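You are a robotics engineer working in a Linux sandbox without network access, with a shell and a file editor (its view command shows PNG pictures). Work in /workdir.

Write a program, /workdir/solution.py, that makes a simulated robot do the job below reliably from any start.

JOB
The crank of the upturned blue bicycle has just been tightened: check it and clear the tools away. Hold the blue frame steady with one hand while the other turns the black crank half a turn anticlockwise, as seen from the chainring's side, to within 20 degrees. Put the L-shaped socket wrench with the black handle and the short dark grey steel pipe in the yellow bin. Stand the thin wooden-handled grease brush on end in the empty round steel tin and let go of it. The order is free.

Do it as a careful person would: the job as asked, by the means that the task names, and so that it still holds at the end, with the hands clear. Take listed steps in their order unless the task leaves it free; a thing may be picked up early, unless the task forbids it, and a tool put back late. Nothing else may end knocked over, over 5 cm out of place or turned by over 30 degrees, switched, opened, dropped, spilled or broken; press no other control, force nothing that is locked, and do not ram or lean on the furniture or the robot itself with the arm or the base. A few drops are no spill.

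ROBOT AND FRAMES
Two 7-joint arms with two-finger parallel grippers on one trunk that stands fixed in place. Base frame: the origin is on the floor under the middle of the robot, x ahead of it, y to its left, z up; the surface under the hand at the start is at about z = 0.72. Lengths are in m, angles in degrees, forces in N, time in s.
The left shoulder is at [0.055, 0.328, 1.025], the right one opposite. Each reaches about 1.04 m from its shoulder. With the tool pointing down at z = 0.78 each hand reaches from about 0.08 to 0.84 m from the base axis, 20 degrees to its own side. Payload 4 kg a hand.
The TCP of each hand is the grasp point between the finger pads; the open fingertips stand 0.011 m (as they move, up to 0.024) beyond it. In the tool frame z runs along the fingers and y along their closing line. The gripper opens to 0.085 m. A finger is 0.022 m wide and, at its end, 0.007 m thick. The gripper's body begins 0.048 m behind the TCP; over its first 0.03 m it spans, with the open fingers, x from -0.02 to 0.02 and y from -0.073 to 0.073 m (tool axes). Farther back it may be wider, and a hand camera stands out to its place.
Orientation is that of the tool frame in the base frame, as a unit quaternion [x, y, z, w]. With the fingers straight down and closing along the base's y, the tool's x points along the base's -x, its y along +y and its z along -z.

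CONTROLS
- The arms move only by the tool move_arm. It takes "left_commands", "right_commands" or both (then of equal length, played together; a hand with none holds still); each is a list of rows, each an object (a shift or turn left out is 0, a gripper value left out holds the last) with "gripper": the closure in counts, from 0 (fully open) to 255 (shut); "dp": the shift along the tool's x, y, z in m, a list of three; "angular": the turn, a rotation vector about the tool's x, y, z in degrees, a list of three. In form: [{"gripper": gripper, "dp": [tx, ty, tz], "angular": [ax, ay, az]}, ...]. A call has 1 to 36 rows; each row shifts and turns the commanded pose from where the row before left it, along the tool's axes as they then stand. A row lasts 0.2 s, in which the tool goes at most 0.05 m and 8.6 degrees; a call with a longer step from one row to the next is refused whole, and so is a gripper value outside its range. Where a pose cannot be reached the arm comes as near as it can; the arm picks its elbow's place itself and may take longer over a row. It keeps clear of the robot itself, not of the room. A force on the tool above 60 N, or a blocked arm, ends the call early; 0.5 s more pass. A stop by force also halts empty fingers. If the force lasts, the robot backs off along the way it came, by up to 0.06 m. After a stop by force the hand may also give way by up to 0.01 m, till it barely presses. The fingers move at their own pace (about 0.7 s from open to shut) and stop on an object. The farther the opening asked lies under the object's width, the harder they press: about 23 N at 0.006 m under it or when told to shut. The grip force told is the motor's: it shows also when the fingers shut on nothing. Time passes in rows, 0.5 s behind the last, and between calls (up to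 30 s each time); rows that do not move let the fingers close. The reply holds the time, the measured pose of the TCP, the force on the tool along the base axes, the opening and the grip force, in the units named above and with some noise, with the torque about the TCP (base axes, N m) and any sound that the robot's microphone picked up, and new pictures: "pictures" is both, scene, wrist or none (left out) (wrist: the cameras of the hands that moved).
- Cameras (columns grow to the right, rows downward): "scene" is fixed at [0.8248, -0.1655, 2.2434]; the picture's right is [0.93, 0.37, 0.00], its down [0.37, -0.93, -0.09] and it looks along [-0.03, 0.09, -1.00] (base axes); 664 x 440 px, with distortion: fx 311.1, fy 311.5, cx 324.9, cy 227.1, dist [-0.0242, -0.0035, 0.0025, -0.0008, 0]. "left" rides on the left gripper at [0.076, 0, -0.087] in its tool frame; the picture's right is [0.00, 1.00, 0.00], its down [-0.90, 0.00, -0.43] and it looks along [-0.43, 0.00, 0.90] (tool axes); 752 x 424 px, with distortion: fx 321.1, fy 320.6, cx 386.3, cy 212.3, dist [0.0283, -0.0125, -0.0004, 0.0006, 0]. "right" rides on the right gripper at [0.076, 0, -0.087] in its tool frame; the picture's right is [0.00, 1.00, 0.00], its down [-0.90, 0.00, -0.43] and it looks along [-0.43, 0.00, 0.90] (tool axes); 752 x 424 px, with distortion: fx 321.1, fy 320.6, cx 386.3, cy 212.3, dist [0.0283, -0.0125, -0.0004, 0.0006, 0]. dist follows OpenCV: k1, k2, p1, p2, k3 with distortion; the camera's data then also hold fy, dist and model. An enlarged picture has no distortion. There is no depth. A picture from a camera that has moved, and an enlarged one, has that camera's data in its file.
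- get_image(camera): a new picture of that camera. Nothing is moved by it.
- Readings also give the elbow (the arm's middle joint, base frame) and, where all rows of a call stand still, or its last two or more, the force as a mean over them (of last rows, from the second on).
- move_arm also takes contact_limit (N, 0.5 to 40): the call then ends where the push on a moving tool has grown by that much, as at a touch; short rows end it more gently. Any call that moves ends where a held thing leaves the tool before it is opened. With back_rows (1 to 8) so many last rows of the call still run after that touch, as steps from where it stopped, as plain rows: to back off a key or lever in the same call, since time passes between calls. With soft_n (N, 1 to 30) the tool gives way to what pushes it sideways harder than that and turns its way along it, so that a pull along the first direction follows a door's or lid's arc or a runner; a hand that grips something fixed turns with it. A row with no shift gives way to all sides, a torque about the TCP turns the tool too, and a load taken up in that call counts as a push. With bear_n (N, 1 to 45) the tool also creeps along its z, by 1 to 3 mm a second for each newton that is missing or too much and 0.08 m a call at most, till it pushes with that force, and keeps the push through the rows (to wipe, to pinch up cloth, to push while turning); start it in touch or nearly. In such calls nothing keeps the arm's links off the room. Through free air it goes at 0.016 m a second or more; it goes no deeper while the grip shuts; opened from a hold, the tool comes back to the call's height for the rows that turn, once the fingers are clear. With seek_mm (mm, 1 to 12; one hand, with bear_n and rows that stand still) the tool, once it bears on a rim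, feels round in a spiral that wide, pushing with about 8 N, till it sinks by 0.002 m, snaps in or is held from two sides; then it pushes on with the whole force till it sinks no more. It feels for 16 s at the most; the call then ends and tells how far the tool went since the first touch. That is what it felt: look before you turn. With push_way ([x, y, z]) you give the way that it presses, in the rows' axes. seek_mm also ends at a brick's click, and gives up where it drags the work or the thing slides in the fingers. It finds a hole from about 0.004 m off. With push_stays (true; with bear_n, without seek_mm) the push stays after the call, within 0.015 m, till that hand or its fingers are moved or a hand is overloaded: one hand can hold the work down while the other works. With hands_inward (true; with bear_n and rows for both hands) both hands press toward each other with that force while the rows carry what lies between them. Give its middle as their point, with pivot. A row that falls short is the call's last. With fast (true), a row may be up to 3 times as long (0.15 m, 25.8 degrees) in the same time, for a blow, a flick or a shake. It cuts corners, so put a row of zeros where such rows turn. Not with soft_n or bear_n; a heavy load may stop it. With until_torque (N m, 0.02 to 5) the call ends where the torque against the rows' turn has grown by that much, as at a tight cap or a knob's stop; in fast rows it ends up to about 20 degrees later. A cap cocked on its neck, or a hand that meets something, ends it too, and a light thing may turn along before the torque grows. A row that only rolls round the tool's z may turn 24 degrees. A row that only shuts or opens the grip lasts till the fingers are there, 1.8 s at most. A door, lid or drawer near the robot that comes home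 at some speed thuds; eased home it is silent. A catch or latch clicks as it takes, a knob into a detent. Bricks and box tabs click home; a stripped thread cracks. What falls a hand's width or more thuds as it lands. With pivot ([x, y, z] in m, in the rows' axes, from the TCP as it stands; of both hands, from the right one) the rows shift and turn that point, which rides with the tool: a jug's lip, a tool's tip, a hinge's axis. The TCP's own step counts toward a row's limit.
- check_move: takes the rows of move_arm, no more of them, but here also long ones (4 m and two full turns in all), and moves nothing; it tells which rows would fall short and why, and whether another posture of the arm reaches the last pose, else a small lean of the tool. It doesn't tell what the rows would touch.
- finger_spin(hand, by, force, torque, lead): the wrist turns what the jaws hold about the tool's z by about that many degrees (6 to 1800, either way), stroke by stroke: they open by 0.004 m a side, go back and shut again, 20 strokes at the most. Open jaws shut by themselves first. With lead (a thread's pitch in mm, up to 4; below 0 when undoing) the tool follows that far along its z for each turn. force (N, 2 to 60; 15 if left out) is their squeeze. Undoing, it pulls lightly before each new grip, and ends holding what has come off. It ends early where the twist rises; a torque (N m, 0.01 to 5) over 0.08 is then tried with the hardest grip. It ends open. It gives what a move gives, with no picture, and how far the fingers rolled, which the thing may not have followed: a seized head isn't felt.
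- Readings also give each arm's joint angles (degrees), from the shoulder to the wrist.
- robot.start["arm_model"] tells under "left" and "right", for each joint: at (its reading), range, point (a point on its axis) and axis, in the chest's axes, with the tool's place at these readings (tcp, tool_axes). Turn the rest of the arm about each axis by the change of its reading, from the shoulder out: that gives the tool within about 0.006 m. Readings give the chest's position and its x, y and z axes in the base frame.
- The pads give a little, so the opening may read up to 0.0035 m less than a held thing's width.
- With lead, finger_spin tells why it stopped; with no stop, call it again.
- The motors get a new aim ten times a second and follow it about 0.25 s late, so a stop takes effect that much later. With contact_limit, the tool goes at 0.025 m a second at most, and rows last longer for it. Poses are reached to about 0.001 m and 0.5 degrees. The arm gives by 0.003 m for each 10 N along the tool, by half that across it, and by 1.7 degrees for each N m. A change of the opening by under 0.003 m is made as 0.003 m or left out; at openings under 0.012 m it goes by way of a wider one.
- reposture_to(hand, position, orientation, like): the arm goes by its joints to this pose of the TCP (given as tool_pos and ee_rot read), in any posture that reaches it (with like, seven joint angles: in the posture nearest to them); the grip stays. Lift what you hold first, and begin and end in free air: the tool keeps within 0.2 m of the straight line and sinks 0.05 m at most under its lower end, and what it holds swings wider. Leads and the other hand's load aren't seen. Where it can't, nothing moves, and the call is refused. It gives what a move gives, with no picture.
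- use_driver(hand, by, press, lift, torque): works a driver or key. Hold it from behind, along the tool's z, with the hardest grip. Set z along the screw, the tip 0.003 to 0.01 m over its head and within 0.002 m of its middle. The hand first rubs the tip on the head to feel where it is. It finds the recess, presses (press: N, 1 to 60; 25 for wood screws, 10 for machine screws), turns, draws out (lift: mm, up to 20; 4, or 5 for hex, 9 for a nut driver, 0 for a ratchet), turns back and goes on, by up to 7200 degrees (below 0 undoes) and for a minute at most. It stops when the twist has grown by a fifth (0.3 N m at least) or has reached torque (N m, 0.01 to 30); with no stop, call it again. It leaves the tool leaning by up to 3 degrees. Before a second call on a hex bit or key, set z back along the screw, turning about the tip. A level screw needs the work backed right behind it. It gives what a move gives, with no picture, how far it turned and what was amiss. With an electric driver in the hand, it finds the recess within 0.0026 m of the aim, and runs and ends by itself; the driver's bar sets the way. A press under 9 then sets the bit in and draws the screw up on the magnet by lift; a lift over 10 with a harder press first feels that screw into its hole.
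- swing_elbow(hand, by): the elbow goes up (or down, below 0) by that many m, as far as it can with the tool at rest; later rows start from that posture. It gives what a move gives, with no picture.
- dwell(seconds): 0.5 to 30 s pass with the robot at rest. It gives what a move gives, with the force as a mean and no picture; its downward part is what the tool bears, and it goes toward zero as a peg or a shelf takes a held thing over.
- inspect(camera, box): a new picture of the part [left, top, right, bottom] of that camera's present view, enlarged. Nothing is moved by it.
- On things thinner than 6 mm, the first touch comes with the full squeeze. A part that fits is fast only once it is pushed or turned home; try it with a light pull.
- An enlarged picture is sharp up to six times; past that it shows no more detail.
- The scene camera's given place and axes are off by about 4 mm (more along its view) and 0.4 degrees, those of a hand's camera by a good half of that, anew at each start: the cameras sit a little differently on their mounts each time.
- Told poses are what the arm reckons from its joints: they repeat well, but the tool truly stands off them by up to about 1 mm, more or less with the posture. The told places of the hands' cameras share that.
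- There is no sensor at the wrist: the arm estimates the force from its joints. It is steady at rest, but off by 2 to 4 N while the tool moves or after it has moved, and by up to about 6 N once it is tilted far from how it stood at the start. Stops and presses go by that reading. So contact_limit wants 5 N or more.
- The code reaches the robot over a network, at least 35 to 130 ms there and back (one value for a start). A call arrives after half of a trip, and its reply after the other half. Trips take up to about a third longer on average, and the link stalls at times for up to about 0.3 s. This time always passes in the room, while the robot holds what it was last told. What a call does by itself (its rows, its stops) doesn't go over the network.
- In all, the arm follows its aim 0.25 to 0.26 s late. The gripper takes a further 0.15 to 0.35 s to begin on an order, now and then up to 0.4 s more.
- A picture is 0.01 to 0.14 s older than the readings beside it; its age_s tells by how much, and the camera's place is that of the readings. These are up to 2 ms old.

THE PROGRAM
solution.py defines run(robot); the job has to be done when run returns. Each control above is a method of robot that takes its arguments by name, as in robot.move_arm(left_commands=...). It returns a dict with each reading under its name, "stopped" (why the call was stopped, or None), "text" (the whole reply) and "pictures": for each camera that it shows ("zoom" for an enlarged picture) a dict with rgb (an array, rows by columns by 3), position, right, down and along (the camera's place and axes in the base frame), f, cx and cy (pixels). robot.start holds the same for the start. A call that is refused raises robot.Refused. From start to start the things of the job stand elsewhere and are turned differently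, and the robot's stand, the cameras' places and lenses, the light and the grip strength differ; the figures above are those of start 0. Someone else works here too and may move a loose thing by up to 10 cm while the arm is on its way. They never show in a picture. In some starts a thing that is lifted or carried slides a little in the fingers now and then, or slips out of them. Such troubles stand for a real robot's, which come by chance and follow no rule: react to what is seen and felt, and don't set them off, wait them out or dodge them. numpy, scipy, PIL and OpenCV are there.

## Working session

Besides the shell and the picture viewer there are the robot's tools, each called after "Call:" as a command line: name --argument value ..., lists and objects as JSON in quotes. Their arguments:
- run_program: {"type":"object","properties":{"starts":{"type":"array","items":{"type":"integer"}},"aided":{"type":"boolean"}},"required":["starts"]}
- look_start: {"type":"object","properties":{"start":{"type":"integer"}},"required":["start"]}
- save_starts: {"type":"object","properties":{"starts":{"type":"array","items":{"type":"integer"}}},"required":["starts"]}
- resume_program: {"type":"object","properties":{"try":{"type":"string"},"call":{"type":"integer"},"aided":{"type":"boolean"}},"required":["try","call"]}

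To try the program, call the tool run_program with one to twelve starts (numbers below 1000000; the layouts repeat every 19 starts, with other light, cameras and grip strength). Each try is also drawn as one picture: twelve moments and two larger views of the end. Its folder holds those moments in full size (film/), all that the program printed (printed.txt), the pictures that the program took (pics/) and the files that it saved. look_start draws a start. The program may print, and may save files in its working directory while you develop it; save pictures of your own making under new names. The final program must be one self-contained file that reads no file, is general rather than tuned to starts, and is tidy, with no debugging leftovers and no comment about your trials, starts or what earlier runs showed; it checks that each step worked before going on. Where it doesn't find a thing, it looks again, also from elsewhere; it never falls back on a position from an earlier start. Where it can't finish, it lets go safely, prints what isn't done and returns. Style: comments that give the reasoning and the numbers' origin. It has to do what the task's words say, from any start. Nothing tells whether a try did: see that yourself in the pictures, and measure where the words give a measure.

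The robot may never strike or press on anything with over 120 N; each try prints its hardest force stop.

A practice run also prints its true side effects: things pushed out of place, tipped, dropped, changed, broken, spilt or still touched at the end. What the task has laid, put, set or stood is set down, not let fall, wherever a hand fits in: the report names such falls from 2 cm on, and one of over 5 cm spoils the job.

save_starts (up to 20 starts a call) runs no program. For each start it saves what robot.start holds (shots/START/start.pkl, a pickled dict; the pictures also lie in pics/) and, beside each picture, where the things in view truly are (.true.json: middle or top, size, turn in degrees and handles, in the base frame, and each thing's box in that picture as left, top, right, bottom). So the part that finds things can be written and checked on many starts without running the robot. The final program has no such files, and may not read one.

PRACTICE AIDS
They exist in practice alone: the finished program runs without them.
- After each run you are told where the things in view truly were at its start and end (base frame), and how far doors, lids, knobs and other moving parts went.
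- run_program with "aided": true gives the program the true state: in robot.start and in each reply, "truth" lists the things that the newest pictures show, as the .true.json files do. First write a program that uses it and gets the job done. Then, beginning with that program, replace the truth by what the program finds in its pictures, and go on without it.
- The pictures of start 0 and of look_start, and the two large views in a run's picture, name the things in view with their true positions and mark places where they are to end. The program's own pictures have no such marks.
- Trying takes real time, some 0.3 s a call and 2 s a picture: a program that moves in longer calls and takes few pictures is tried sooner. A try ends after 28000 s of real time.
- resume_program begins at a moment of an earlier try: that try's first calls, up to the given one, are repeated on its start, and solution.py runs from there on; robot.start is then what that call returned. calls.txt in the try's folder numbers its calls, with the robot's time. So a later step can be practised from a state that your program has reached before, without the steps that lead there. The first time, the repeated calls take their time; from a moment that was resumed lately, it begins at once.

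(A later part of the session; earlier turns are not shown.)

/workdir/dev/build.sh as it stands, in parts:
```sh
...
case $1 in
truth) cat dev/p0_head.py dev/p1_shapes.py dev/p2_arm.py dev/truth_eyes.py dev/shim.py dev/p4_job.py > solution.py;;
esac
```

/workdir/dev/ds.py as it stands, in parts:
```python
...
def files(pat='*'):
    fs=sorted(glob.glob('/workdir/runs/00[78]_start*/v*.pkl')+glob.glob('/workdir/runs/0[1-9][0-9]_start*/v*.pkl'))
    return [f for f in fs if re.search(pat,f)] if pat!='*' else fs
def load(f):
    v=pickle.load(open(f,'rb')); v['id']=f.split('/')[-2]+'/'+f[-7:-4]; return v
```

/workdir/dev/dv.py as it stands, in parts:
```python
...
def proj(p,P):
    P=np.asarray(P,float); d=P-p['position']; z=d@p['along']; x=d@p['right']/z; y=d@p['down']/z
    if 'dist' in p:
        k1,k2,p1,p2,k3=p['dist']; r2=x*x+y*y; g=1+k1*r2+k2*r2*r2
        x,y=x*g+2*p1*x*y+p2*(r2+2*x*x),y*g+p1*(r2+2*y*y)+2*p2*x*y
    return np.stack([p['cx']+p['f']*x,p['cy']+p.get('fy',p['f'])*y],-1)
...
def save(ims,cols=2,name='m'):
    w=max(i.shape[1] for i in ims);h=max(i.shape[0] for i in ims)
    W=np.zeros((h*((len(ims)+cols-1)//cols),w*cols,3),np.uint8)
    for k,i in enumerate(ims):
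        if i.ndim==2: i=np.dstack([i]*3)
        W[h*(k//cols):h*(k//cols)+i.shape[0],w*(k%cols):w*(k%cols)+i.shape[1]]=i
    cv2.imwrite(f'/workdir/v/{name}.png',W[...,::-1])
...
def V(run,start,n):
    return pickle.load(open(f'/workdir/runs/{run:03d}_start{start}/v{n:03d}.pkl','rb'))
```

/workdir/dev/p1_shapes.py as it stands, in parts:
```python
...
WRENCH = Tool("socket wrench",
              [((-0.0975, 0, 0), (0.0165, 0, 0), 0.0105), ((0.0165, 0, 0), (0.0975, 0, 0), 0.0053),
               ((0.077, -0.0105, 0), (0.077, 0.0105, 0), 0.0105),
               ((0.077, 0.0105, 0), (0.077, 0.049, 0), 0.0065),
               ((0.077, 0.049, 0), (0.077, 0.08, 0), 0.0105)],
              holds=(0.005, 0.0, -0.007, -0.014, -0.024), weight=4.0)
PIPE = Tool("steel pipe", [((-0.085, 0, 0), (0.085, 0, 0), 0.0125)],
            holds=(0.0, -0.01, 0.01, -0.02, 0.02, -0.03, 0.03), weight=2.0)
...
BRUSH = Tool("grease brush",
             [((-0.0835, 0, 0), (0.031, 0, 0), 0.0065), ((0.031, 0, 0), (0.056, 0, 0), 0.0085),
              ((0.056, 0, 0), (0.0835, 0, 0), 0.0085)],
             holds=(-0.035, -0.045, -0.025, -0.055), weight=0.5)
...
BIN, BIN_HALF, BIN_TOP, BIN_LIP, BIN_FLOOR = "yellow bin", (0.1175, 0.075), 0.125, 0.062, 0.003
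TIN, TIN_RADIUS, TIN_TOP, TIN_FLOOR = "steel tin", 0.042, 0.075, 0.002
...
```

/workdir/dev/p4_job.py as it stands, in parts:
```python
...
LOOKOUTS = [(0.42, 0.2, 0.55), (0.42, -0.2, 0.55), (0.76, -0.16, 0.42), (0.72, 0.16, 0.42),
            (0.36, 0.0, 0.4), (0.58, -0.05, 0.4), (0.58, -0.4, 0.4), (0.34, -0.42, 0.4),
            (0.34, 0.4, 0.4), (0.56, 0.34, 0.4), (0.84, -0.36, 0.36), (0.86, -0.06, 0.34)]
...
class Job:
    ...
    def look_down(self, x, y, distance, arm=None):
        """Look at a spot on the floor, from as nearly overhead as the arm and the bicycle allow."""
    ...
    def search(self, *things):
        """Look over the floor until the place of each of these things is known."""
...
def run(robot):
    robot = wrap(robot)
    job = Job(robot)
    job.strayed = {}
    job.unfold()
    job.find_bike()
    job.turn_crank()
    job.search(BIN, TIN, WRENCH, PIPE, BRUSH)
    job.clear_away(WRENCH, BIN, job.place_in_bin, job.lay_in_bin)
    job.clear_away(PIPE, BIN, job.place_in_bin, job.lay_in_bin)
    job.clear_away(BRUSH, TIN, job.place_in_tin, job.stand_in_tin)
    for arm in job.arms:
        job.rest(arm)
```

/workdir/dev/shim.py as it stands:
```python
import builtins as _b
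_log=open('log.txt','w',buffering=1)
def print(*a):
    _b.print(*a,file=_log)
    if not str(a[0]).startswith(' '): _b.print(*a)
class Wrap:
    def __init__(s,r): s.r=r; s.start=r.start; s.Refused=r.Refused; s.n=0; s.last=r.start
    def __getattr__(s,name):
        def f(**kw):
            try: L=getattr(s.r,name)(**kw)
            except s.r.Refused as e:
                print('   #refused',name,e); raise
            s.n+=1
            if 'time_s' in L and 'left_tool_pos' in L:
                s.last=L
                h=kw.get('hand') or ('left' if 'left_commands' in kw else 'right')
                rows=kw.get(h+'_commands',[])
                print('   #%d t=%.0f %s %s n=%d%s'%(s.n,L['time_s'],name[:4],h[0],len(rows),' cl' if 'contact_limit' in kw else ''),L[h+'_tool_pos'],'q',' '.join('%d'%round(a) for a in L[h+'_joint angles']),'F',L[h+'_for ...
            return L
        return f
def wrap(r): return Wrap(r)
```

View /workdir/v/m.png

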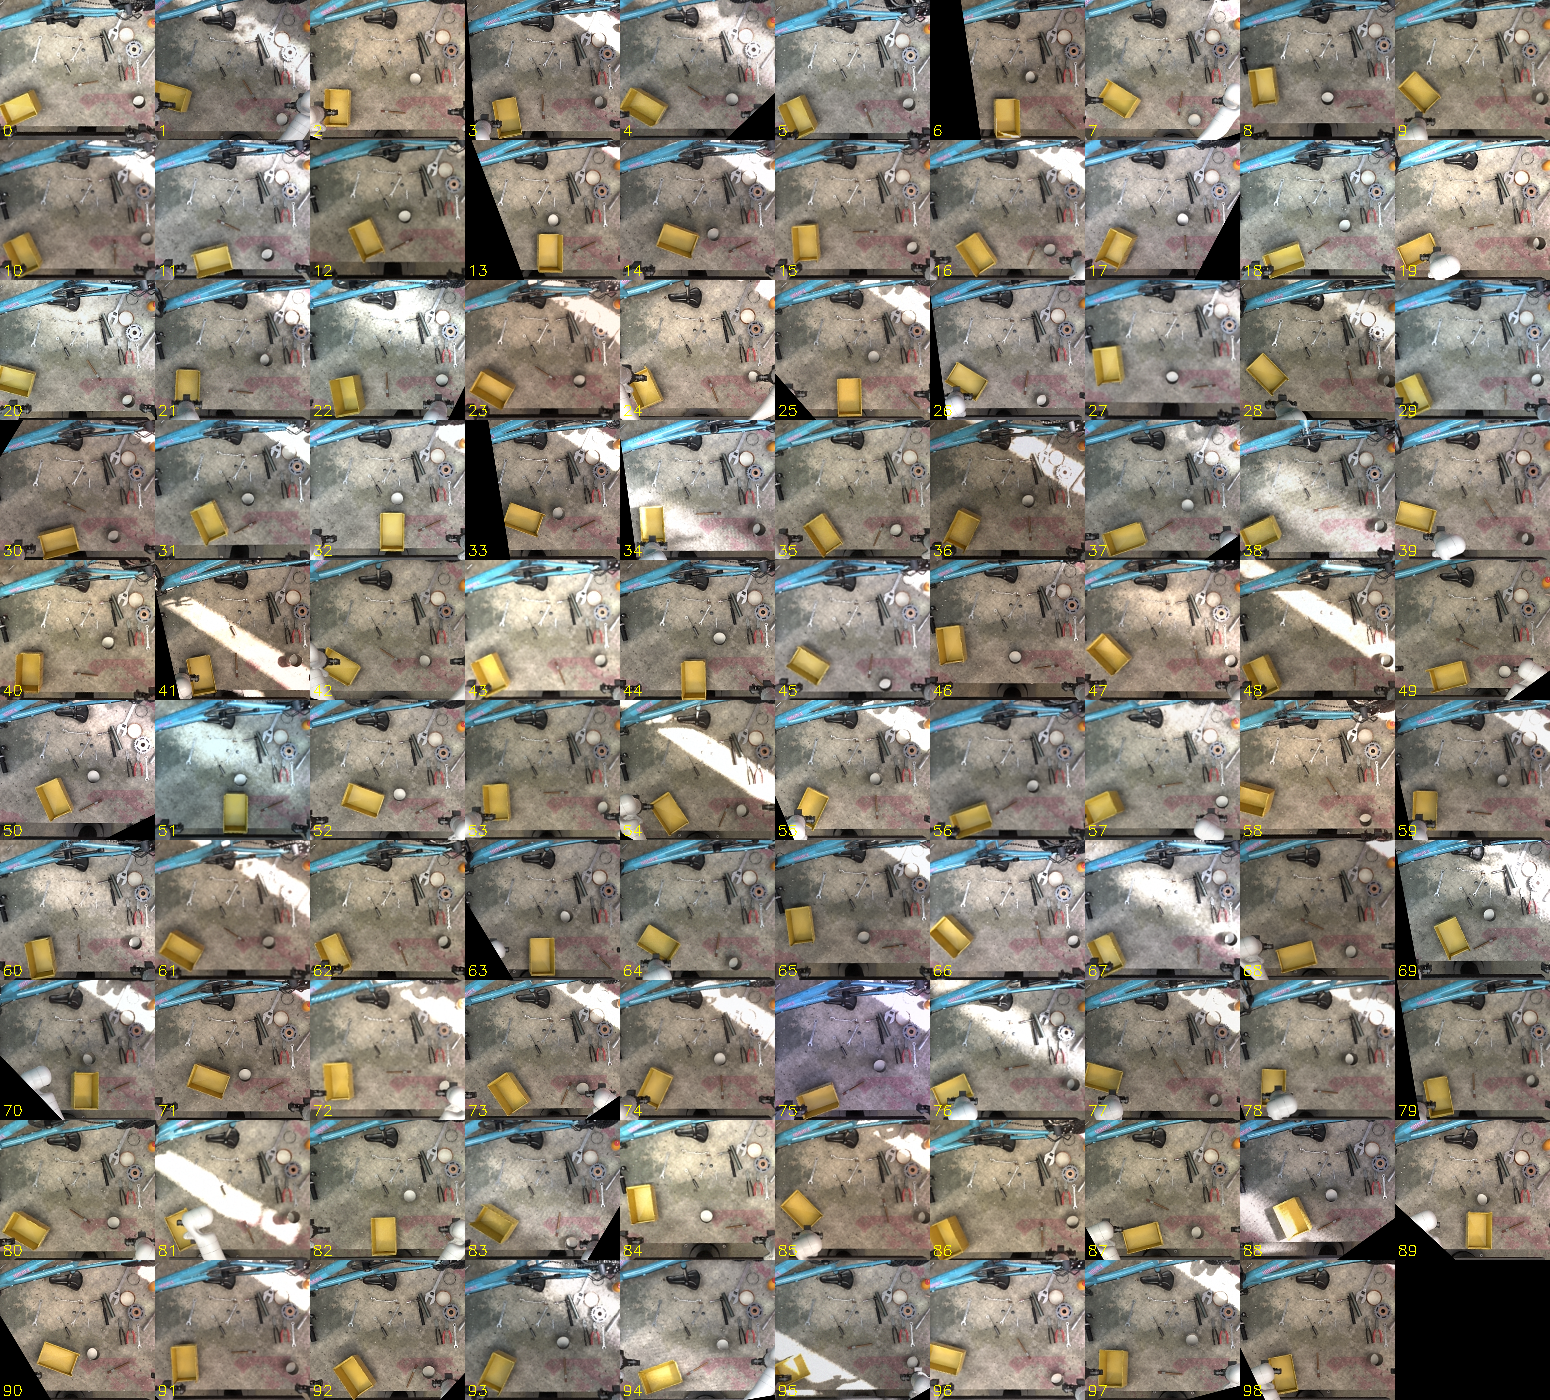

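```bash
cd /workdir/dev; python3 - <<'E'
s=open('p4_job.py').read()
s=s.replace("""    job.search(BIN, TIN, WRENCH, PIPE, BRUSH)
    job.clear""","""    job.search(BIN, TIN, WRENCH, PIPE, BRUSH)
    for lookout in LOOKOUTS[1:4] + LOOKOUTS[5:8]:
        try: job.look_down(*lookout)
        except Trouble as t: print(t)
    job.look_down(*job.where[TIN][:2, 3], 0.32)
    job.look_down(*job.where[BIN][:2, 3], 0.42)
    job.clear""")
s=s.replace("""job.stand_in_tin)
    for arm""","""job.stand_in_tin)
    for dy in (-0.16, 0.16):
        try: job.look_down(job.where[TIN][0, 3], job.where[TIN][1, 3] + dy, 0.36, job.right)
        except Trouble as t: print(t)
    for arm""")
open('/tmp/p4c.py','w').write(s)
E
cd /workdir; cat dev/p0_head.py dev/p1_shapes.py dev/p2_arm.py dev/truth_eyes.py dev/shim.py /tmp/p4c.py > solution.py; cd /tmp; OMP_NUM_THREADS=1 python3 /workdir/dev/fake.py 0 3 | tail
```

```text
=== start 0
crank 25.5 25.5
=== cpu 5.8
=== start 3
crank 25.5 25.5
=== cpu 5.0
```

Call:
run_program --starts '[34,36,41,48,54,81,95,88,75,51,76,28]' --aided true

```text
start 34: the program ran to its end; ended at 347 s after 177 calls; force stops 0; side effects: none; picture: runs/015_start34/film.png
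truly, at the start (base frame, m): bicycle frame middle [0.969, 0.11, 1.018], turned -90.0 degrees; crank middle [0.914, 0.061, 1.289], turned to -0.5 degrees (shut 0.0, open 360.0); socket wrench middle [0.753, -0.122, 0.73], turned -168.0 degrees; spares bin middle [0.413, 0.33, 0.782], turned -86.0 degrees; steel pipe middle [0.797, -0.184, 0.732], turned -157.0 degrees; grease brush middle [0.473, -0.053, 0.727], turned -89.0 degrees; open tin middle [0.376, -0.363, 0.757], turned 178.0 degrees
truly, at the end (base frame, m): bicycle frame middle [0.969, 0.11, 1.018], turned -90.0 degrees; crank middle [0.91, 0.083, 1.278], turned to 180.7 degrees (shut 0.0, open 360.0); socket wrench middle [0.409, 0.339, 0.734], turned 5.0 degrees; spares bin middle [0.413, 0.33, 0.782], turned -86.0 degrees; steel pipe middle [0.415, 0.335, 0.745], turned -177.0 degrees; grease brush middle [0.363, -0.395, 0.807], turned 75.0 degrees; open tin middle [0.376, -0.364, 0.757], turned 177.0 degrees; pedal middle [0.363, -0.741, 0.73], turned -10.0 degrees
truly, parts that move: crank turns from 0 (shut) to 360 (open) degrees: -0.5 at the start, -1.4 to 180.7 on the way, 180.7 at the end; chain turns from -100 (shut) to 100 (open) degrees: 8.6 at the start, 4.6 to 8.6 on the way, 4.6 at the end; chain turns from -100 (shut) to 100 (open) degrees: 4.4 at the start, 4.4 to 4.6 on the way, 4.6 at the end; chain turns from -100 (shut) to 100 (open) degrees: 8.6 at the start, 8.6 to 8.9 on the way, 8.9 at the end; rear derailleur turns from -14 (shut) to 14 (open) degrees: -0.4 at the start, -1 to -0.4 on the way, -1 at the end; chain turns from -100 (shut) to 100 (open) degrees: -7.9 at the start, -7.9 to -7.4 on the way, -7.4 at the end; chain turns from -100 (shut) to 100 (open) degrees: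 13.7 at the start, 13.7 to 13.7 on the way, 13.7 at the end; chain turns from -100 (shut) to 100 (open) degrees: 3.9 at the start, 3.6 to 3.9 on the way, 3.6 at the end
crank 25.5 206.7
Trying again: the grease brush lies 0.055 m and 3 degrees off the plan.

start 36: the program ran to its end; ended at 340 s after 175 calls; force stops 0; side effects: none; picture: runs/015_start36/film.png
truly, at the start (base frame, m): bicycle frame middle [0.969, 0.11, 1.018], turned -90.0 degrees; crank middle [0.914, 0.061, 1.289], turned to -0.5 degrees (shut 0.0, open 360.0); socket wrench middle [0.753, -0.122, 0.73], turned -168.0 degrees; spares bin middle [0.372, 0.31, 0.782], turned -115.0 degrees; steel pipe middle [0.797, -0.184, 0.732], turned -157.0 degrees; grease brush middle [0.369, -0.13, 0.727], turned -177.0 degrees; open tin middle [0.559, -0.114, 0.757], turned 12.0 degrees
truly, at the end (base frame, m): bicycle frame middle [0.969, 0.11, 1.018], turned -90.0 degrees; crank middle [0.91, 0.083, 1.278], turned to 179.8 degrees (shut 0.0, open 360.0); socket wrench middle [0.36, 0.299, 0.734], turned -25.0 degrees; spares bin middle [0.372, 0.31, 0.782], turned -116.0 degrees; steel pipe middle [0.395, 0.36, 0.736], turned -25.0 degrees; grease brush middle [0.558, -0.078, 0.807], turned -79.0 degrees; open tin middle [0.559, -0.112, 0.757], turned 11.0 degrees; black bicycle middle [0.516, 0.876, 1.161], turned -90.0 degrees; pedal middle [0.363, -0.741, 0.73], turned -10.0 degrees
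truly, parts that move: crank turns from 0 (shut) to 360 (open) degrees: -0.5 at the start, -1.4 to 179.8 on the way, 179.8 at the end; chain turns from -100 (shut) to 100 (open) degrees: 8.6 at the start, -3.6 to 8.6 on the way, -3.6 at the end; chain turns from -100 (shut) to 100 (open) degrees: 4.4 at the start, 4.4 to 4.6 on the way, 4.6 at the end; chain turns from -100 (shut) to 100 (open) degrees: 8.6 at the start, 8.6 to 8.9 on the way, 8.9 at the end; rear derailleur turns from -14 (shut) to 14 (open) degrees: -0.4 at the start, -1 to -0.4 on the way, -1 at the end; chain turns from -100 (shut) to 100 (open) degrees: -7.9 at the start, -7.9 to -7.4 on the way, -7.4 at the end; chain turns from -100 (shut) to 100 (open) degrees: 13.7 at the start, 13.7 to 13.7 on the way, 13.7 at the end; chain turns from -100 (shut) to 100 (open) degrees: 3.9 at the start, 3.6 to 3.9 on the way, 3.6 at the end
crank 25.5 205.7

start 41: the program ran to its end; ended at 343 s after 164 calls; force stops 0; side effects: none; picture: runs/015_start41/film.png
truly, at the start (base frame, m): bicycle frame middle [0.969, 0.06, 1.018], turned -90.0 degrees; crank middle [0.914, 0.011, 1.289], turned to -0.5 degrees (shut 0.0, open 360.0); socket wrench middle [0.753, -0.172, 0.73], turned -168.0 degrees; spares bin middle [0.332, 0.256, 0.782], turned 101.0 degrees; steel pipe middle [0.797, -0.234, 0.732], turned -157.0 degrees; grease brush middle [0.389, 0.02, 0.727], turned -177.0 degrees; open tin middle [0.426, -0.352, 0.757], turned -159.0 degrees
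truly, at the end (base frame, m): bicycle frame middle [0.969, 0.06, 1.018], turned -90.0 degrees; crank middle [0.91, 0.033, 1.278], turned to 180.9 degrees (shut 0.0, open 360.0); socket wrench middle [0.333, 0.271, 0.734], turned -169.0 degrees; spares bin middle [0.332, 0.256, 0.782], turned 101.0 degrees; steel pipe middle [0.339, 0.274, 0.746], turned 2.0 degrees; grease brush middle [0.409, -0.383, 0.807], turned 60.0 degrees; open tin middle [0.425, -0.354, 0.757], turned -160.0 degrees
truly, parts that move: crank turns from 0 (shut) to 360 (open) degrees: -0.5 at the start, -1.1 to 180.9 on the way, 180.9 at the end; lower fork legs slides from 0 (shut) to 35 (open) mm: 0.5 at the start, 0.3 to 0.5 on the way, 0.3 at the end; rear derailleur turns from -14 (shut) to 14 (open) degrees: -0.4 at the start, -0.4 to -0.4 on the way, -0.4 at the end; chain turns from -100 (shut) to 100 (open) degrees: 13.7 at the start, 13.7 to 13.7 on the way, 13.7 at the end; chain turns from -100 (shut) to 100 (open) degrees: 3.9 at the start, 3.6 to 3.9 on the way, 3.6 at the end; chain turns from -100 (shut) to 100 (open) degrees: -7.9 at the start, -7.9 to -7.9 on the way, -7.9 at the end; chain turns from -100 (shut) to 100 (open) degrees: 4.4 at the start, 4.4 to 4.6 on the way, 4.6 at the end; chain turns from -100 (shut) to 100 (open) degrees: -3.3 at the start, -3.9 to -3.3 on the way, -3.9 at the end
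crank 25.5 206.9

start 48: the program ran to its end; ended at 321 s after 164 calls; force stops 0; side effects: none; picture: runs/015_start48/film.png
truly, at the start (base frame, m): bicycle frame middle [0.969, 0.06, 1.018], turned -90.0 degrees; crank middle [0.914, 0.011, 1.289], turned to -0.5 degrees (shut 0.0, open 360.0); socket wrench middle [0.753, -0.172, 0.73], turned -168.0 degrees; spares bin middle [0.338, 0.383, 0.782], turned 115.0 degrees; steel pipe middle [0.797, -0.234, 0.732], turned -157.0 degrees; grease brush middle [0.335, -0.219, 0.727], turned 1.0 degrees; open tin middle [0.435, -0.422, 0.757], turned 25.0 degrees
truly, at the end (base frame, m): bicycle frame middle [0.969, 0.06, 1.018], turned -90.0 degrees; crank middle [0.91, 0.033, 1.278], turned to 179.3 degrees (shut 0.0, open 360.0); socket wrench middle [0.34, 0.399, 0.734], turned -156.0 degrees; spares bin middle [0.338, 0.383, 0.782], turned 115.0 degrees; steel pipe middle [0.328, 0.422, 0.747], turned -158.0 degrees; grease brush middle [0.425, -0.456, 0.807], turned 72.0 degrees; open tin middle [0.435, -0.423, 0.757], turned 24.0 degrees; black bicycle middle [0.516, 0.826, 1.161], turned -90.0 degrees
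truly, parts that move: crank turns from 0 (shut) to 360 (open) degrees: -0.5 at the start, -1 to 179.3 on the way, 179.3 at the end; lower fork legs slides from 0 (shut) to 35 (open) mm: 0.5 at the start, 0.3 to 0.5 on the way, 0.3 at the end; rear derailleur turns from -14 (shut) to 14 (open) degrees: -0.4 at the start, -0.4 to -0.4 on the way, -0.4 at the end; chain turns from -100 (shut) to 100 (open) degrees: 13.7 at the start, 13.7 to 13.7 on the way, 13.7 at the end; chain turns from -100 (shut) to 100 (open) degrees: -7.9 at the start, -7.9 to -7.9 on the way, -7.9 at the end; chain turns from -100 (shut) to 100 (open) degrees: 3.9 at the start, 3.6 to 3.9 on the way, 3.6 at the end; chain turns from -100 (shut) to 100 (open) degrees: 4.4 at the start, 4.4 to 4.6 on the way, 4.6 at the end; chain turns from -100 (shut) to 100 (open) degrees: -3.3 at the start, -3.9 to -3.3 on the way, -3.9 at the end
crank 25.5 205.3

start 54: the program ran to its end; ended at 322 s after 165 calls; force stops 0; side effects: none; picture: runs/015_start54/film.png
truly, at the start (base frame, m): bicycle frame middle [0.969, 0.06, 1.018], turned -90.0 degrees; crank middle [0.914, 0.011, 1.289], turned to -0.5 degrees (shut 0.0, open 360.0); socket wrench middle [0.753, -0.172, 0.73], turned -168.0 degrees; spares bin middle [0.335, 0.217, 0.782], turned -56.0 degrees; steel pipe middle [0.797, -0.234, 0.732], turned -157.0 degrees; grease brush middle [0.321, -0.144, 0.727], turned -24.0 degrees; open tin middle [0.357, -0.257, 0.757], turned 38.0 degrees
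truly, at the end (base frame, m): bicycle frame middle [0.969, 0.06, 1.018], turned -90.0 degrees; crank middle [0.91, 0.033, 1.278], turned to 180.6 degrees (shut 0.0, open 360.0); socket wrench middle [0.324, 0.227, 0.734], turned -145.0 degrees; spares bin middle [0.335, 0.217, 0.782], turned -56.0 degrees; steel pipe middle [0.314, 0.252, 0.748], turned -149.0 degrees; grease brush middle [0.329, -0.28, 0.807], turned 34.0 degrees; open tin middle [0.355, -0.259, 0.757], turned 38.0 degrees; black bicycle middle [0.516, 0.826, 1.161], turned -90.0 degrees
truly, parts that move: crank turns from 0 (shut) to 360 (open) degrees: -0.5 at the start, -1.1 to 180.6 on the way, 180.6 at the end; lower fork legs slides from 0 (shut) to 35 (open) mm: 0.5 at the start, 0.3 to 0.5 on the way, 0.3 at the end; rear derailleur turns from -14 (shut) to 14 (open) degrees: -0.4 at the start, -0.4 to -0.4 on the way, -0.4 at the end; chain turns from -100 (shut) to 100 (open) degrees: 13.7 at the start, 13.7 to 13.7 on the way, 13.7 at the end; chain turns from -100 (shut) to 100 (open) degrees: 3.9 at the start, 3.7 to 3.9 on the way, 3.7 at the end; chain turns from -100 (shut) to 100 (open) degrees: -7.9 at the start, -7.9 to -7.9 on the way, -7.9 at the end; chain turns from -100 (shut) to 100 (open) degrees: 4.4 at the start, 4.4 to 4.6 on the way, 4.6 at the end; chain turns from -100 (shut) to 100 (open) degrees: -3.3 at the start, -3.9 to -3.3 on the way, -3.9 at the end
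crank 25.5 206.6

start 81: the program ran to its end; ended at 340 s after 168 calls; force stops 0; side effects: none; picture: runs/015_start81/film.png
truly, at the start (base frame, m): bicycle frame middle [0.969, 0.11, 1.018], turned -90.0 degrees; crank middle [0.914, 0.061, 1.289], turned to -0.5 degrees (shut 0.0, open 360.0); socket wrench middle [0.753, -0.122, 0.73], turned -168.0 degrees; spares bin middle [0.35, 0.373, 0.782], turned 115.0 degrees; steel pipe middle [0.797, -0.184, 0.732], turned -157.0 degrees; grease brush middle [0.338, -0.078, 0.727], turned 23.0 degrees; open tin middle [0.431, -0.343, 0.757], turned -88.0 degrees
truly, at the end (base frame, m): bicycle frame middle [0.969, 0.11, 1.018], turned -90.0 degrees; crank middle [0.91, 0.083, 1.278], turned to 180.8 degrees (shut 0.0, open 360.0); socket wrench middle [0.351, 0.391, 0.734], turned -155.0 degrees; spares bin middle [0.35, 0.373, 0.782], turned 115.0 degrees; steel pipe middle [0.338, 0.413, 0.747], turned -158.0 degrees; grease brush middle [0.421, -0.379, 0.807], turned 83.0 degrees; open tin middle [0.429, -0.346, 0.757], turned -85.0 degrees; black bicycle middle [0.516, 0.876, 1.161], turned -90.0 degrees; pedal middle [0.363, -0.741, 0.73], turned -10.0 degrees
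truly, parts that move: crank turns from 0 (shut) to 360 (open) degrees: -0.5 at the start, -1.4 to 180.8 on the way, 180.8 at the end; chain turns from -100 (shut) to 100 (open) degrees: 4.4 at the start, 3.6 to 4.6 on the way, 3.6 at the end; rear derailleur turns from -14 (shut) to 14 (open) degrees: -0.4 at the start, -1 to -0.4 on the way, -1 at the end; chain turns from -100 (shut) to 100 (open) degrees: 4.4 at the start, 4.4 to 4.6 on the way, 4.6 at the end; chain turns from -100 (shut) to 100 (open) degrees: -7.9 at the start, -7.9 to -7.4 on the way, -7.4 at the end; chain turns from -100 (shut) to 100 (open) degrees: 13.7 at the start, 13.7 to 13.7 on the way, 13.7 at the end; chain turns from -100 (shut) to 100 (open) degrees: 3.9 at the start, 3.9 to 3.9 on the way, 3.9 at the end; chain turns from -100 (shut) to 100 (open) degrees: 8.6 at the start, 8.6 to 8.9 on the way, 8.9 at the end
crank 25.5 206.8

start 95: the program ran to its end; ended at 321 s after 166 calls; force stops 0; side effects: none; picture: runs/015_start95/film.png
truly, at the start (base frame, m): bicycle frame middle [0.969, 0.11, 1.018], turned -90.0 degrees; crank middle [0.914, 0.061, 1.289], turned to -0.5 degrees (shut 0.0, open 360.0); socket wrench middle [0.753, -0.122, 0.73], turned -168.0 degrees; spares bin middle [0.363, 0.399, 0.782], turned -156.0 degrees; steel pipe middle [0.797, -0.184, 0.732], turned -157.0 degrees; grease brush middle [0.515, -0.037, 0.727], turned 100.0 degrees; open tin middle [0.406, -0.388, 0.757], turned 108.0 degrees
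truly, at the end (base frame, m): bicycle frame middle [0.969, 0.11, 1.018], turned -90.0 degrees; crank middle [0.91, 0.083, 1.277], turned to 181.1 degrees (shut 0.0, open 360.0); socket wrench middle [0.347, 0.397, 0.734], turned -66.0 degrees; spares bin middle [0.363, 0.399, 0.782], turned -156.0 degrees; steel pipe middle [0.406, 0.415, 0.736], turned -66.0 degrees; grease brush middle [0.398, -0.422, 0.807], turned 75.0 degrees; open tin middle [0.406, -0.389, 0.757], turned 107.0 degrees; black bicycle middle [0.516, 0.876, 1.161], turned -90.0 degrees; pedal middle [0.363, -0.741, 0.73], turned -10.0 degrees
truly, parts that move: crank turns from 0 (shut) to 360 (open) degrees: -0.5 at the start, -1.4 to 181.1 on the way, 181.1 at the end; chain turns from -100 (shut) to 100 (open) degrees: 8.6 at the start, -3.6 to 8.6 on the way, -3.6 at the end; chain turns from -100 (shut) to 100 (open) degrees: 4.4 at the start, 4.4 to 4.6 on the way, 4.6 at the end; chain turns from -100 (shut) to 100 (open) degrees: 8.6 at the start, 8.6 to 8.9 on the way, 8.9 at the end; rear derailleur turns from -14 (shut) to 14 (open) degrees: -0.4 at the start, -1 to -0.4 on the way, -1 at the end; chain turns from -100 (shut) to 100 (open) degrees: -7.9 at the start, -7.9 to -7.4 on the way, -7.4 at the end; chain turns from -100 (shut) to 100 (open) degrees: 13.7 at the start, 13.7 to 13.7 on the way, 13.7 at the end; chain turns from -100 (shut) to 100 (open) degrees: 3.9 at the start, 3.6 to 3.9 on the way, 3.6 at the end
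crank 25.5 207.0

start 88: the program ran to its end; ended at 329 s after 177 calls; force stops 0; side effects: none; picture: runs/015_start88/film.png
truly, at the start (base frame, m): bicycle frame middle [1.019, 0.06, 1.018], turned -90.0 degrees; crank middle [0.964, 0.011, 1.289], turned to -0.5 degrees (shut 0.0, open 360.0); socket wrench middle [0.803, -0.172, 0.73], turned -168.0 degrees; spares bin middle [0.445, 0.162, 0.782], turned -66.0 degrees; steel pipe middle [0.847, -0.234, 0.732], turned -157.0 degrees; grease brush middle [0.388, -0.062, 0.727], turned -63.0 degrees; open tin middle [0.587, -0.082, 0.757], turned -7.0 degrees
truly, at the end (base frame, m): bicycle frame middle [1.019, 0.06, 1.018], turned -90.0 degrees; crank middle [0.96, 0.033, 1.277], turned to 181.1 degrees (shut 0.0, open 360.0); socket wrench middle [0.435, 0.179, 0.734], turned -157.0 degrees; spares bin middle [0.445, 0.162, 0.782], turned -66.0 degrees; steel pipe middle [0.469, 0.122, 0.736], turned -158.0 degrees; grease brush middle [0.584, -0.045, 0.807], turned -76.0 degrees; open tin middle [0.587, -0.079, 0.757], turned -7.0 degrees; black bicycle middle [0.566, 0.826, 1.161], turned -90.0 degrees
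truly, parts that move: crank turns from 0 (shut) to 360 (open) degrees: -0.5 at the start, -1.4 to 181.1 on the way, 181.1 at the end; chain turns from -100 (shut) to 100 (open) degrees: 4.4 at the start, 4.4 to 4.6 on the way, 4.6 at the end; chain turns from -100 (shut) to 100 (open) degrees: -3.3 at the start, -4 to -3.3 on the way, -4 at the end; chain turns from -100 (shut) to 100 (open) degrees: -5.7 at the start, -5.9 to -5.7 on the way, -5.9 at the end; chain turns from -100 (shut) to 100 (open) degrees: 8.6 at the start, 8.6 to 8.9 on the way, 8.9 at the end; chain turns from -100 (shut) to 100 (open) degrees: 0.8 at the start, 0.8 to 1.5 on the way, 1.5 at the end; chain turns from -100 (shut) to 100 (open) degrees: -4.7 at the start, -4.7 to -4.3 on the way, -4.3 at the end; chain turns from -100 (shut) to 100 (open) degrees: 0.4 at the start, 0 to 0.4 on the way, 0 at the end
crank 25.5 207.1
Trying again: the grease brush lies 0.059 m and 5 degrees off the plan.
Trying again: the grease brush lies 0.037 m and 0 degrees off the plan.

start 75: the program ran to its end; ended at 347 s after 176 calls; force stops 0; side effects: none; picture: runs/015_start75/film.png
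truly, at the start (base frame, m): bicycle frame middle [0.969, 0.11, 1.018], turned -90.0 degrees; crank middle [0.914, 0.061, 1.289], turned to -0.5 degrees (shut 0.0, open 360.0); socket wrench middle [0.753, -0.122, 0.73], turned -168.0 degrees; spares bin middle [0.311, 0.254, 0.782], turned 19.0 degrees; steel pipe middle [0.797, -0.184, 0.732], turned -157.0 degrees; grease brush middle [0.37, 0.027, 0.727], turned 120.0 degrees; open tin middle [0.525, -0.145, 0.757], turned 103.0 degrees
truly, at the end (base frame, m): bicycle frame middle [0.969, 0.11, 1.018], turned -90.0 degrees; crank middle [0.91, 0.083, 1.277], turned to 181.1 degrees (shut 0.0, open 360.0); socket wrench middle [0.299, 0.245, 0.734], turned -71.0 degrees; spares bin middle [0.311, 0.254, 0.782], turned 19.0 degrees; steel pipe middle [0.303, 0.238, 0.745], turned -76.0 degrees; grease brush middle [0.544, -0.176, 0.807], turned 132.0 degrees; open tin middle [0.526, -0.147, 0.757], turned 104.0 degrees; black bicycle middle [0.516, 0.876, 1.161], turned -90.0 degrees; pedal middle [0.363, -0.741, 0.73], turned -10.0 degrees
truly, parts that move: crank turns from 0 (shut) to 360 (open) degrees: -0.5 at the start, -1.6 to 181.1 on the way, 181.1 at the end; chain turns from -100 (shut) to 100 (open) degrees: 8.6 at the start, 4.6 to 8.6 on the way, 4.6 at the end; chain turns from -100 (shut) to 100 (open) degrees: 4.4 at the start, 4.4 to 4.6 on the way, 4.6 at the end; chain turns from -100 (shut) to 100 (open) degrees: 8.6 at the start, 8.6 to 8.9 on the way, 8.9 at the end; rear derailleur turns from -14 (shut) to 14 (open) degrees: -0.4 at the start, -1 to -0.4 on the way, -1 at the end; chain turns from -100 (shut) to 100 (open) degrees: -7.9 at the start, -7.9 to -7.4 on the way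, -7.4 at the end; chain turns from -100 (shut) to 100 (open) degrees: 13.7 at the start, 13.7 to 13.7 on the way, 13.7 at the end; chain turns from -100 (shut) to 100 (open) degrees: 3.9 at the start, 3.6 to 3.9 on the way, 3.6 at the end
crank 25.5 207.1

start 51: the program ran to its end; ended at 318 s after 164 calls; force stops 0; side effects: none; picture: runs/015_start51/film.png
truly, at the start (base frame, m): bicycle frame middle [0.969, 0.11, 1.018], turned -90.0 degrees; crank middle [0.914, 0.061, 1.289], turned to -0.5 degrees (shut 0.0, open 360.0); socket wrench middle [0.753, -0.122, 0.73], turned -168.0 degrees; spares bin middle [0.349, 0.0, 0.782], turned 89.0 degrees; steel pipe middle [0.797, -0.184, 0.732], turned -157.0 degrees; grease brush middle [0.373, -0.25, 0.727], turned 115.0 degrees; open tin middle [0.557, -0.034, 0.757], turned -20.0 degrees
truly, at the end (base frame, m): bicycle frame middle [0.969, 0.11, 1.018], turned -90.0 degrees; crank middle [0.91, 0.083, 1.278], turned to 180.9 degrees (shut 0.0, open 360.0); socket wrench middle [0.353, 0.015, 0.734], turned 179.0 degrees; spares bin middle [0.349, 0.0, 0.782], turned 89.0 degrees; steel pipe middle [0.36, 0.04, 0.748], turned -1.0 degrees; grease brush middle [0.556, 0.002, 0.807], turned -90.0 degrees; open tin middle [0.558, -0.031, 0.757], turned -19.0 degrees; black bicycle middle [0.516, 0.876, 1.161], turned -90.0 degrees; pedal middle [0.363, -0.741, 0.73], turned -10.0 degrees
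truly, parts that move: crank turns from 0 (shut) to 360 (open) degrees: -0.5 at the start, -1.4 to 180.9 on the way, 180.9 at the end; chain turns from -100 (shut) to 100 (open) degrees: 8.6 at the start, 4.6 to 8.6 on the way, 4.6 at the end; chain turns from -100 (shut) to 100 (open) degrees: 4.4 at the start, 4.4 to 4.6 on the way, 4.6 at the end; chain turns from -100 (shut) to 100 (open) degrees: 8.6 at the start, 8.6 to 8.9 on the way, 8.9 at the end; rear derailleur turns from -14 (shut) to 14 (open) degrees: -0.4 at the start, -1 to -0.4 on the way, -1 at the end; chain turns from -100 (shut) to 100 (open) degrees: -7.9 at the start, -7.9 to -7.4 on the way, -7.4 at the end; chain turns from -100 (shut) to 100 (open) degrees: 13.7 at the start, 13.7 to 13.7 on the way, 13.7 at the end; chain turns from -100 (shut) to 100 (open) degrees: 3.9 at the start, 3.6 to 3.9 on the way, 3.6 at the end
crank 25.5 206.8

start 76: the program ran to its end; ended at 329 s after 163 calls; force stops 0; side effects: none; picture: runs/015_start76/film.png
truly, at the start (base frame, m): bicycle frame middle [0.969, 0.11, 1.018], turned -90.0 degrees; crank middle [0.914, 0.061, 1.289], turned to -0.5 degrees (shut 0.0, open 360.0); socket wrench middle [0.753, -0.122, 0.73], turned -168.0 degrees; spares bin middle [0.363, 0.399, 0.782], turned -156.0 degrees; steel pipe middle [0.797, -0.184, 0.732], turned -157.0 degrees; grease brush middle [0.515, -0.037, 0.727], turned 100.0 degrees; open tin middle [0.406, -0.388, 0.757], turned 108.0 degrees
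truly, at the end (base frame, m): bicycle frame middle [0.969, 0.11, 1.018], turned -90.0 degrees; crank middle [0.91, 0.083, 1.278], turned to 180.4 degrees (shut 0.0, open 360.0); socket wrench middle [0.346, 0.397, 0.734], turned -68.0 degrees; spares bin middle [0.363, 0.399, 0.782], turned -156.0 degrees; steel pipe middle [0.415, 0.418, 0.736], turned -66.0 degrees; grease brush middle [0.397, -0.422, 0.807], turned 68.0 degrees; open tin middle [0.406, -0.389, 0.757], turned 107.0 degrees; pedal middle [0.363, -0.741, 0.73], turned -10.0 degrees
truly, parts that move: crank turns from 0 (shut) to 360 (open) degrees: -0.5 at the start, -1.5 to 180.4 on the way, 180.4 at the end; chain turns from -100 (shut) to 100 (open) degrees: 8.6 at the start, -3.6 to 8.6 on the way, -3.6 at the end; chain turns from -100 (shut) to 100 (open) degrees: 4.4 at the start, 4.4 to 4.6 on the way, 4.6 at the end; chain turns from -100 (shut) to 100 (open) degrees: 8.6 at the start, 8.6 to 8.9 on the way, 8.9 at the end; rear derailleur turns from -14 (shut) to 14 (open) degrees: -0.4 at the start, -1 to -0.4 on the way, -1 at the end; chain turns from -100 (shut) to 100 (open) degrees: -7.9 at the start, -7.9 to -7.4 on the way, -7.4 at the end; chain turns from -100 (shut) to 100 (open) degrees: 13.7 at the start, 13.7 to 13.7 on the way, 13.7 at the end; chain turns from -100 (shut) to 100 (open) degrees: 3.9 at the start, 3.6 to 3.9 on the way, 3.6 at the end
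crank 25.5 206.4

start 28: the program ran to its end; ended at 349 s after 172 calls; force stops 0; side effects: none; picture: runs/015_start28/film.png
truly, at the start (base frame, m): bicycle frame middle [0.969, 0.11, 1.018], turned -90.0 degrees; crank middle [0.914, 0.061, 1.289], turned to -0.5 degrees (shut 0.0, open 360.0); socket wrench middle [0.753, -0.122, 0.73], turned -168.0 degrees; spares bin middle [0.478, 0.372, 0.782], turned -45.0 degrees; steel pipe middle [0.797, -0.184, 0.732], turned -157.0 degrees; grease brush middle [0.477, -0.194, 0.727], turned 13.0 degrees; open tin middle [0.436, -0.419, 0.757], turned -118.0 degrees
truly, at the end (base frame, m): bicycle frame middle [0.969, 0.11, 1.018], turned -90.0 degrees; crank middle [0.91, 0.083, 1.278], turned to 180.9 degrees (shut 0.0, open 360.0); socket wrench middle [0.464, 0.38, 0.734], turned -136.0 degrees; spares bin middle [0.478, 0.372, 0.782], turned -45.0 degrees; steel pipe middle [0.44, 0.394, 0.747], turned -138.0 degrees; grease brush middle [0.427, -0.452, 0.807], turned 72.0 degrees; open tin middle [0.436, -0.42, 0.757], turned -119.0 degrees; pedal middle [0.363, -0.741, 0.73], turned -10.0 degrees
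truly, parts that move: crank turns from 0 (shut) to 360 (open) degrees: -0.5 at the start, -1.5 to 180.9 on the way, 180.9 at the end; chain turns from -100 (shut) to 100 (open) degrees: 4.4 at the start, -3.6 to 4.6 on the way, -3.6 at the end; rear derailleur turns from -14 (shut) to 14 (open) degrees: -0.4 at the start, -1 to -0.4 on the way, -1 at the end; chain turns from -100 (shut) to 100 (open) degrees: 4.4 at the start, 4.4 to 4.6 on the way, 4.6 at the end; chain turns from -100 (shut) to 100 (open) degrees: -7.9 at the start, -7.9 to -7.4 on the way, -7.4 at the end; chain turns from -100 (shut) to 100 (open) degrees: 13.7 at the start, 13.7 to 13.7 on the way, 13.7 at the end; chain turns from -100 (shut) to 100 (open) degrees: 3.9 at the start, 3.6 to 3.9 on the way, 3.6 at the end; chain turns from -100 (shut) to 100 (open) degrees: 8.6 at the start, 8.6 to 8.9 on the way, 8.9 at the end
crank 25.5 206.8
```

```bash
cd /workdir/dev; python3 - <<'E'
from dv import *; import ds
ims=[]
for s,ns in ((36,(10,)),(54,(10,)),(48,(10,)),(81,(9,15)),(41,(9,15)),(95,(8,16)),(88,(16,)),(34,(9,15))):
    for n in ns:
        v=V(15,s,n); ims.append(v['pic']['rgb'][:250])
save(ims,2)
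for f in ds.files('015_start36'):
    v=ds.load(f); print(v['id'][-3:],v['tag'],end='; ')
E
```

```text
001 find_bike<run; 002 find_bike<run; 003 read_crank<turn_crank; 004 read_crank<turn_crank; 005 hold_frame<turn_crank; 006 read_crank<turn_crank; 007 read_crank<turn_crank; 008 look_down<search; 009 look_down<run; 010 look_down<run; 011 look_down<run; 012 look_down<run; 013 look_down<run; 014 look_down<run; 015 look_down<run; 016 look_down<run; 017 watch<take; 018 watch<take; 019 take<clear_away; 020 carry<lay_in_bin; 021 watch<carry; 022 lay_in_bin<clear_away; 023 look_down<clear_away; 024 watch<take; 025 watch<take; 026 take<clear_away; 027 carry<lay_in_bin; 028 watch<carry; 029 carry<lay_in_bin; 030 watch<carry; 031 lay_in_bin<clear_away; 032 look_down<clear_away; 033 watch<take; 034 watch<take; 035 take<clear_away; 036 look_down<stand_in_tin; 037 carry<stand_in_tin; 038 watch<carry; 039 stand_in_tin<clear_away; 040 stand_in_tin<clear_away; 041 look_down<clear_away; 042 look_down<run; 043 look_down<run; 
```

View /workdir/v/m.png

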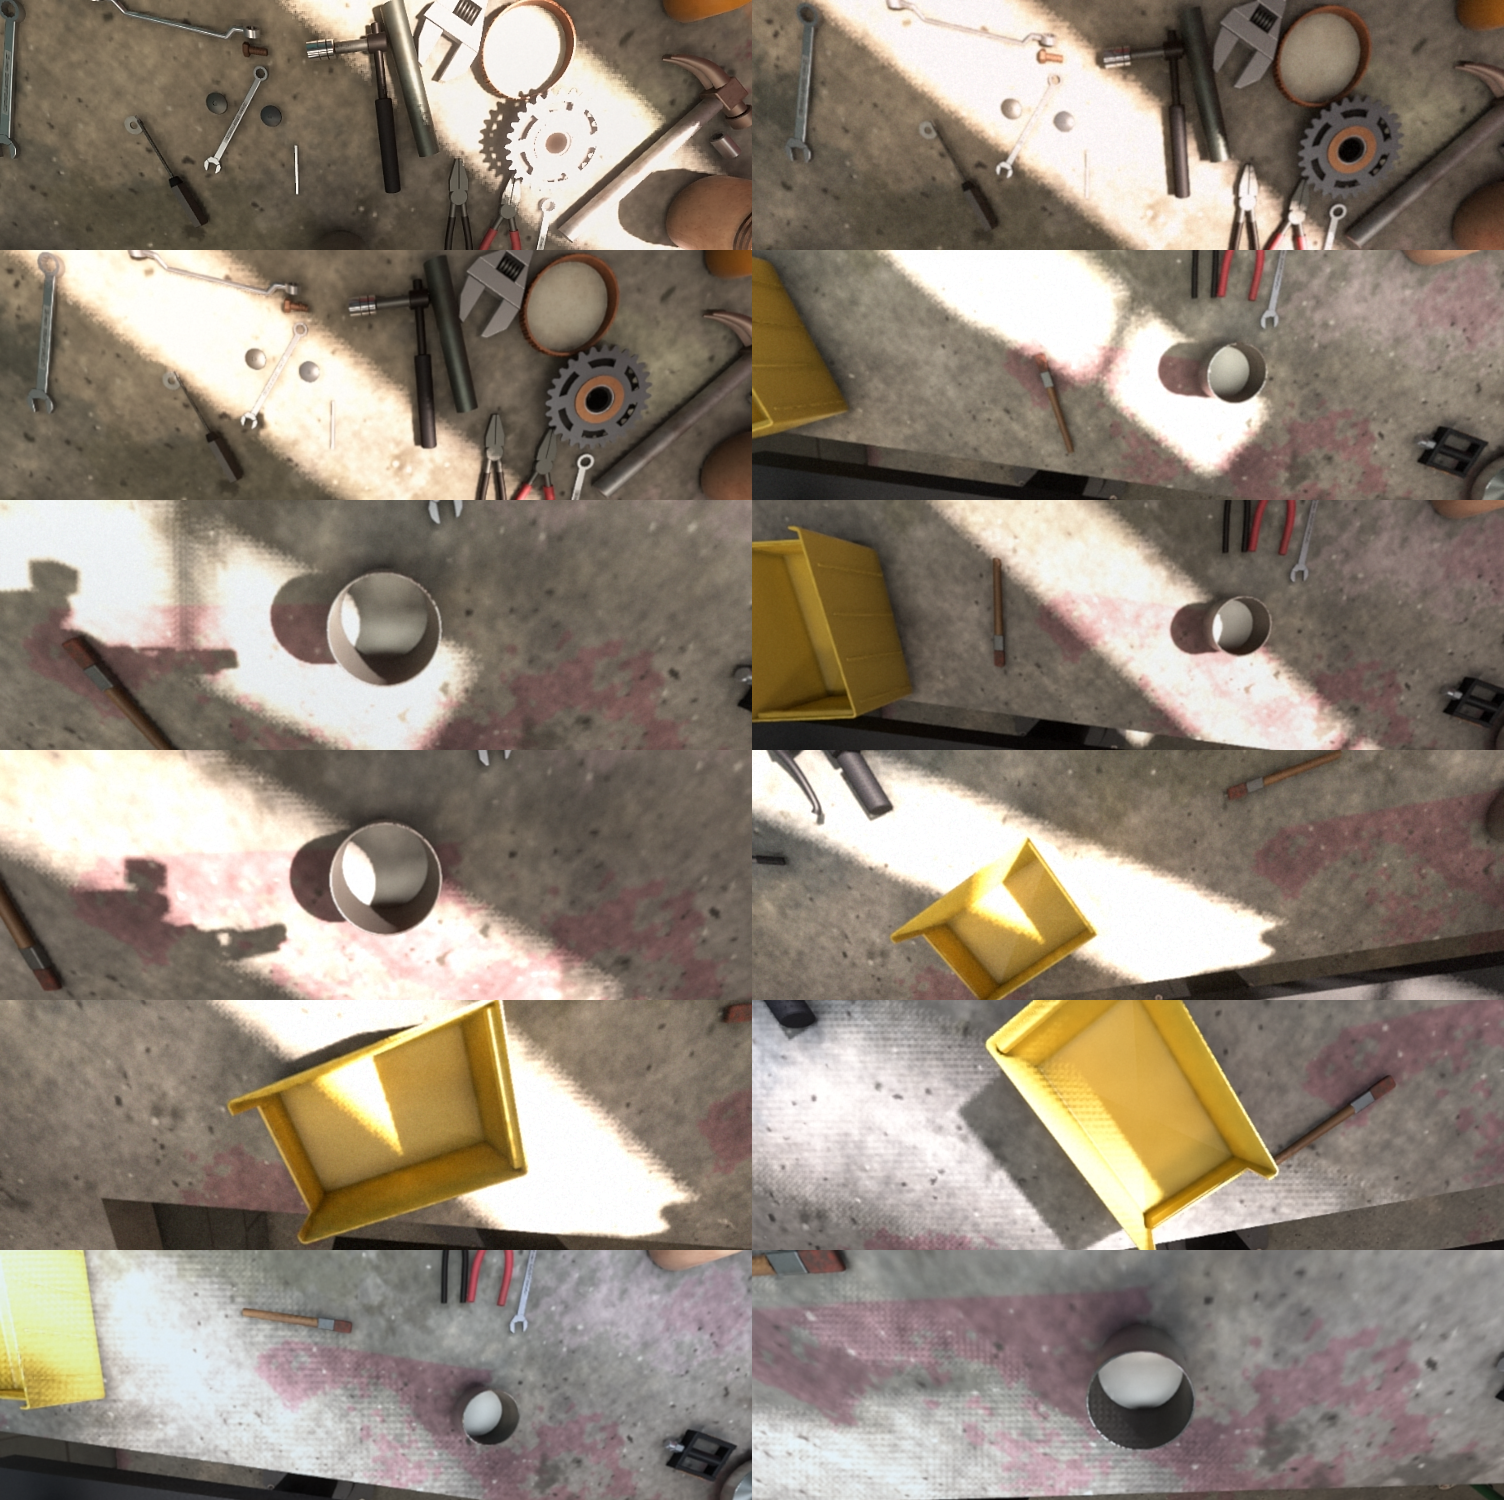

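```bash
cd /workdir/dev; python3 - <<'E'
from dv import *
a=V(15,36,1); b=V(15,36,18); c=V(15,36,35); 
print(b['truth']['socket wrench'],c['truth']['grease brush'],c['truth'].get('spares bin'))
ims=[]
for v in (V(10,11,8),V(10,11,24)):
    p=v['pic']; im=p['rgb'].copy(); H=v['hand']; o=v['opening']
    im=(255*(im/255.)**0.55).astype(np.uint8)
    im=cv2.resize(im[200:],None,fx=2,fy=2,interpolation=cv2.INTER_CUBIC)
    tip=0.024-0.057+np.sqrt(0.057**2-(o/2-0.0052)**2)
    for s in (-1,1):
        for x in (-0.011,0.011):
            for y in (o/2,o/2+0.0075):
                for z in (tip,tip-0.0375):
                    u=proj(p,H[:3,:3]@np.array([x,s*y,z])+H[:3,3])
                    cv2.circle(im,(int(u[0]*2+.5),int((u[1]-200)*2+.5)),2,(255,0,0) if x>0 else (0,255,0),-1)
    ims.append(im)
save(ims,1)
E
```

```text
{'name': 'socket wrench', 'centre': [0.753, -0.122, 0.73], 'size': [0.195, 0.021, 0.09], 'yaw': -168.0, 'tilt': 90, 'foot_top_z': [0.72, 0.741]} {'name': 'grease brush', 'centre': [0.368, -0.131, 0.767], 'size': [0.167, 0.017, 0.014], 'yaw': -176.0, 'tilt': 3, 'foot_top_z': [0.759, 0.776]} {'name': 'spares bin', 'centre': [0.372, 0.31, 0.782], 'size': [0.15, 0.235, 0.125], 'yaw': -116.0, 'tilt': 0, 'foot_top_z': [0.72, 0.845], 'handles': [[0.269, 0.36, 0.785]]}
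```

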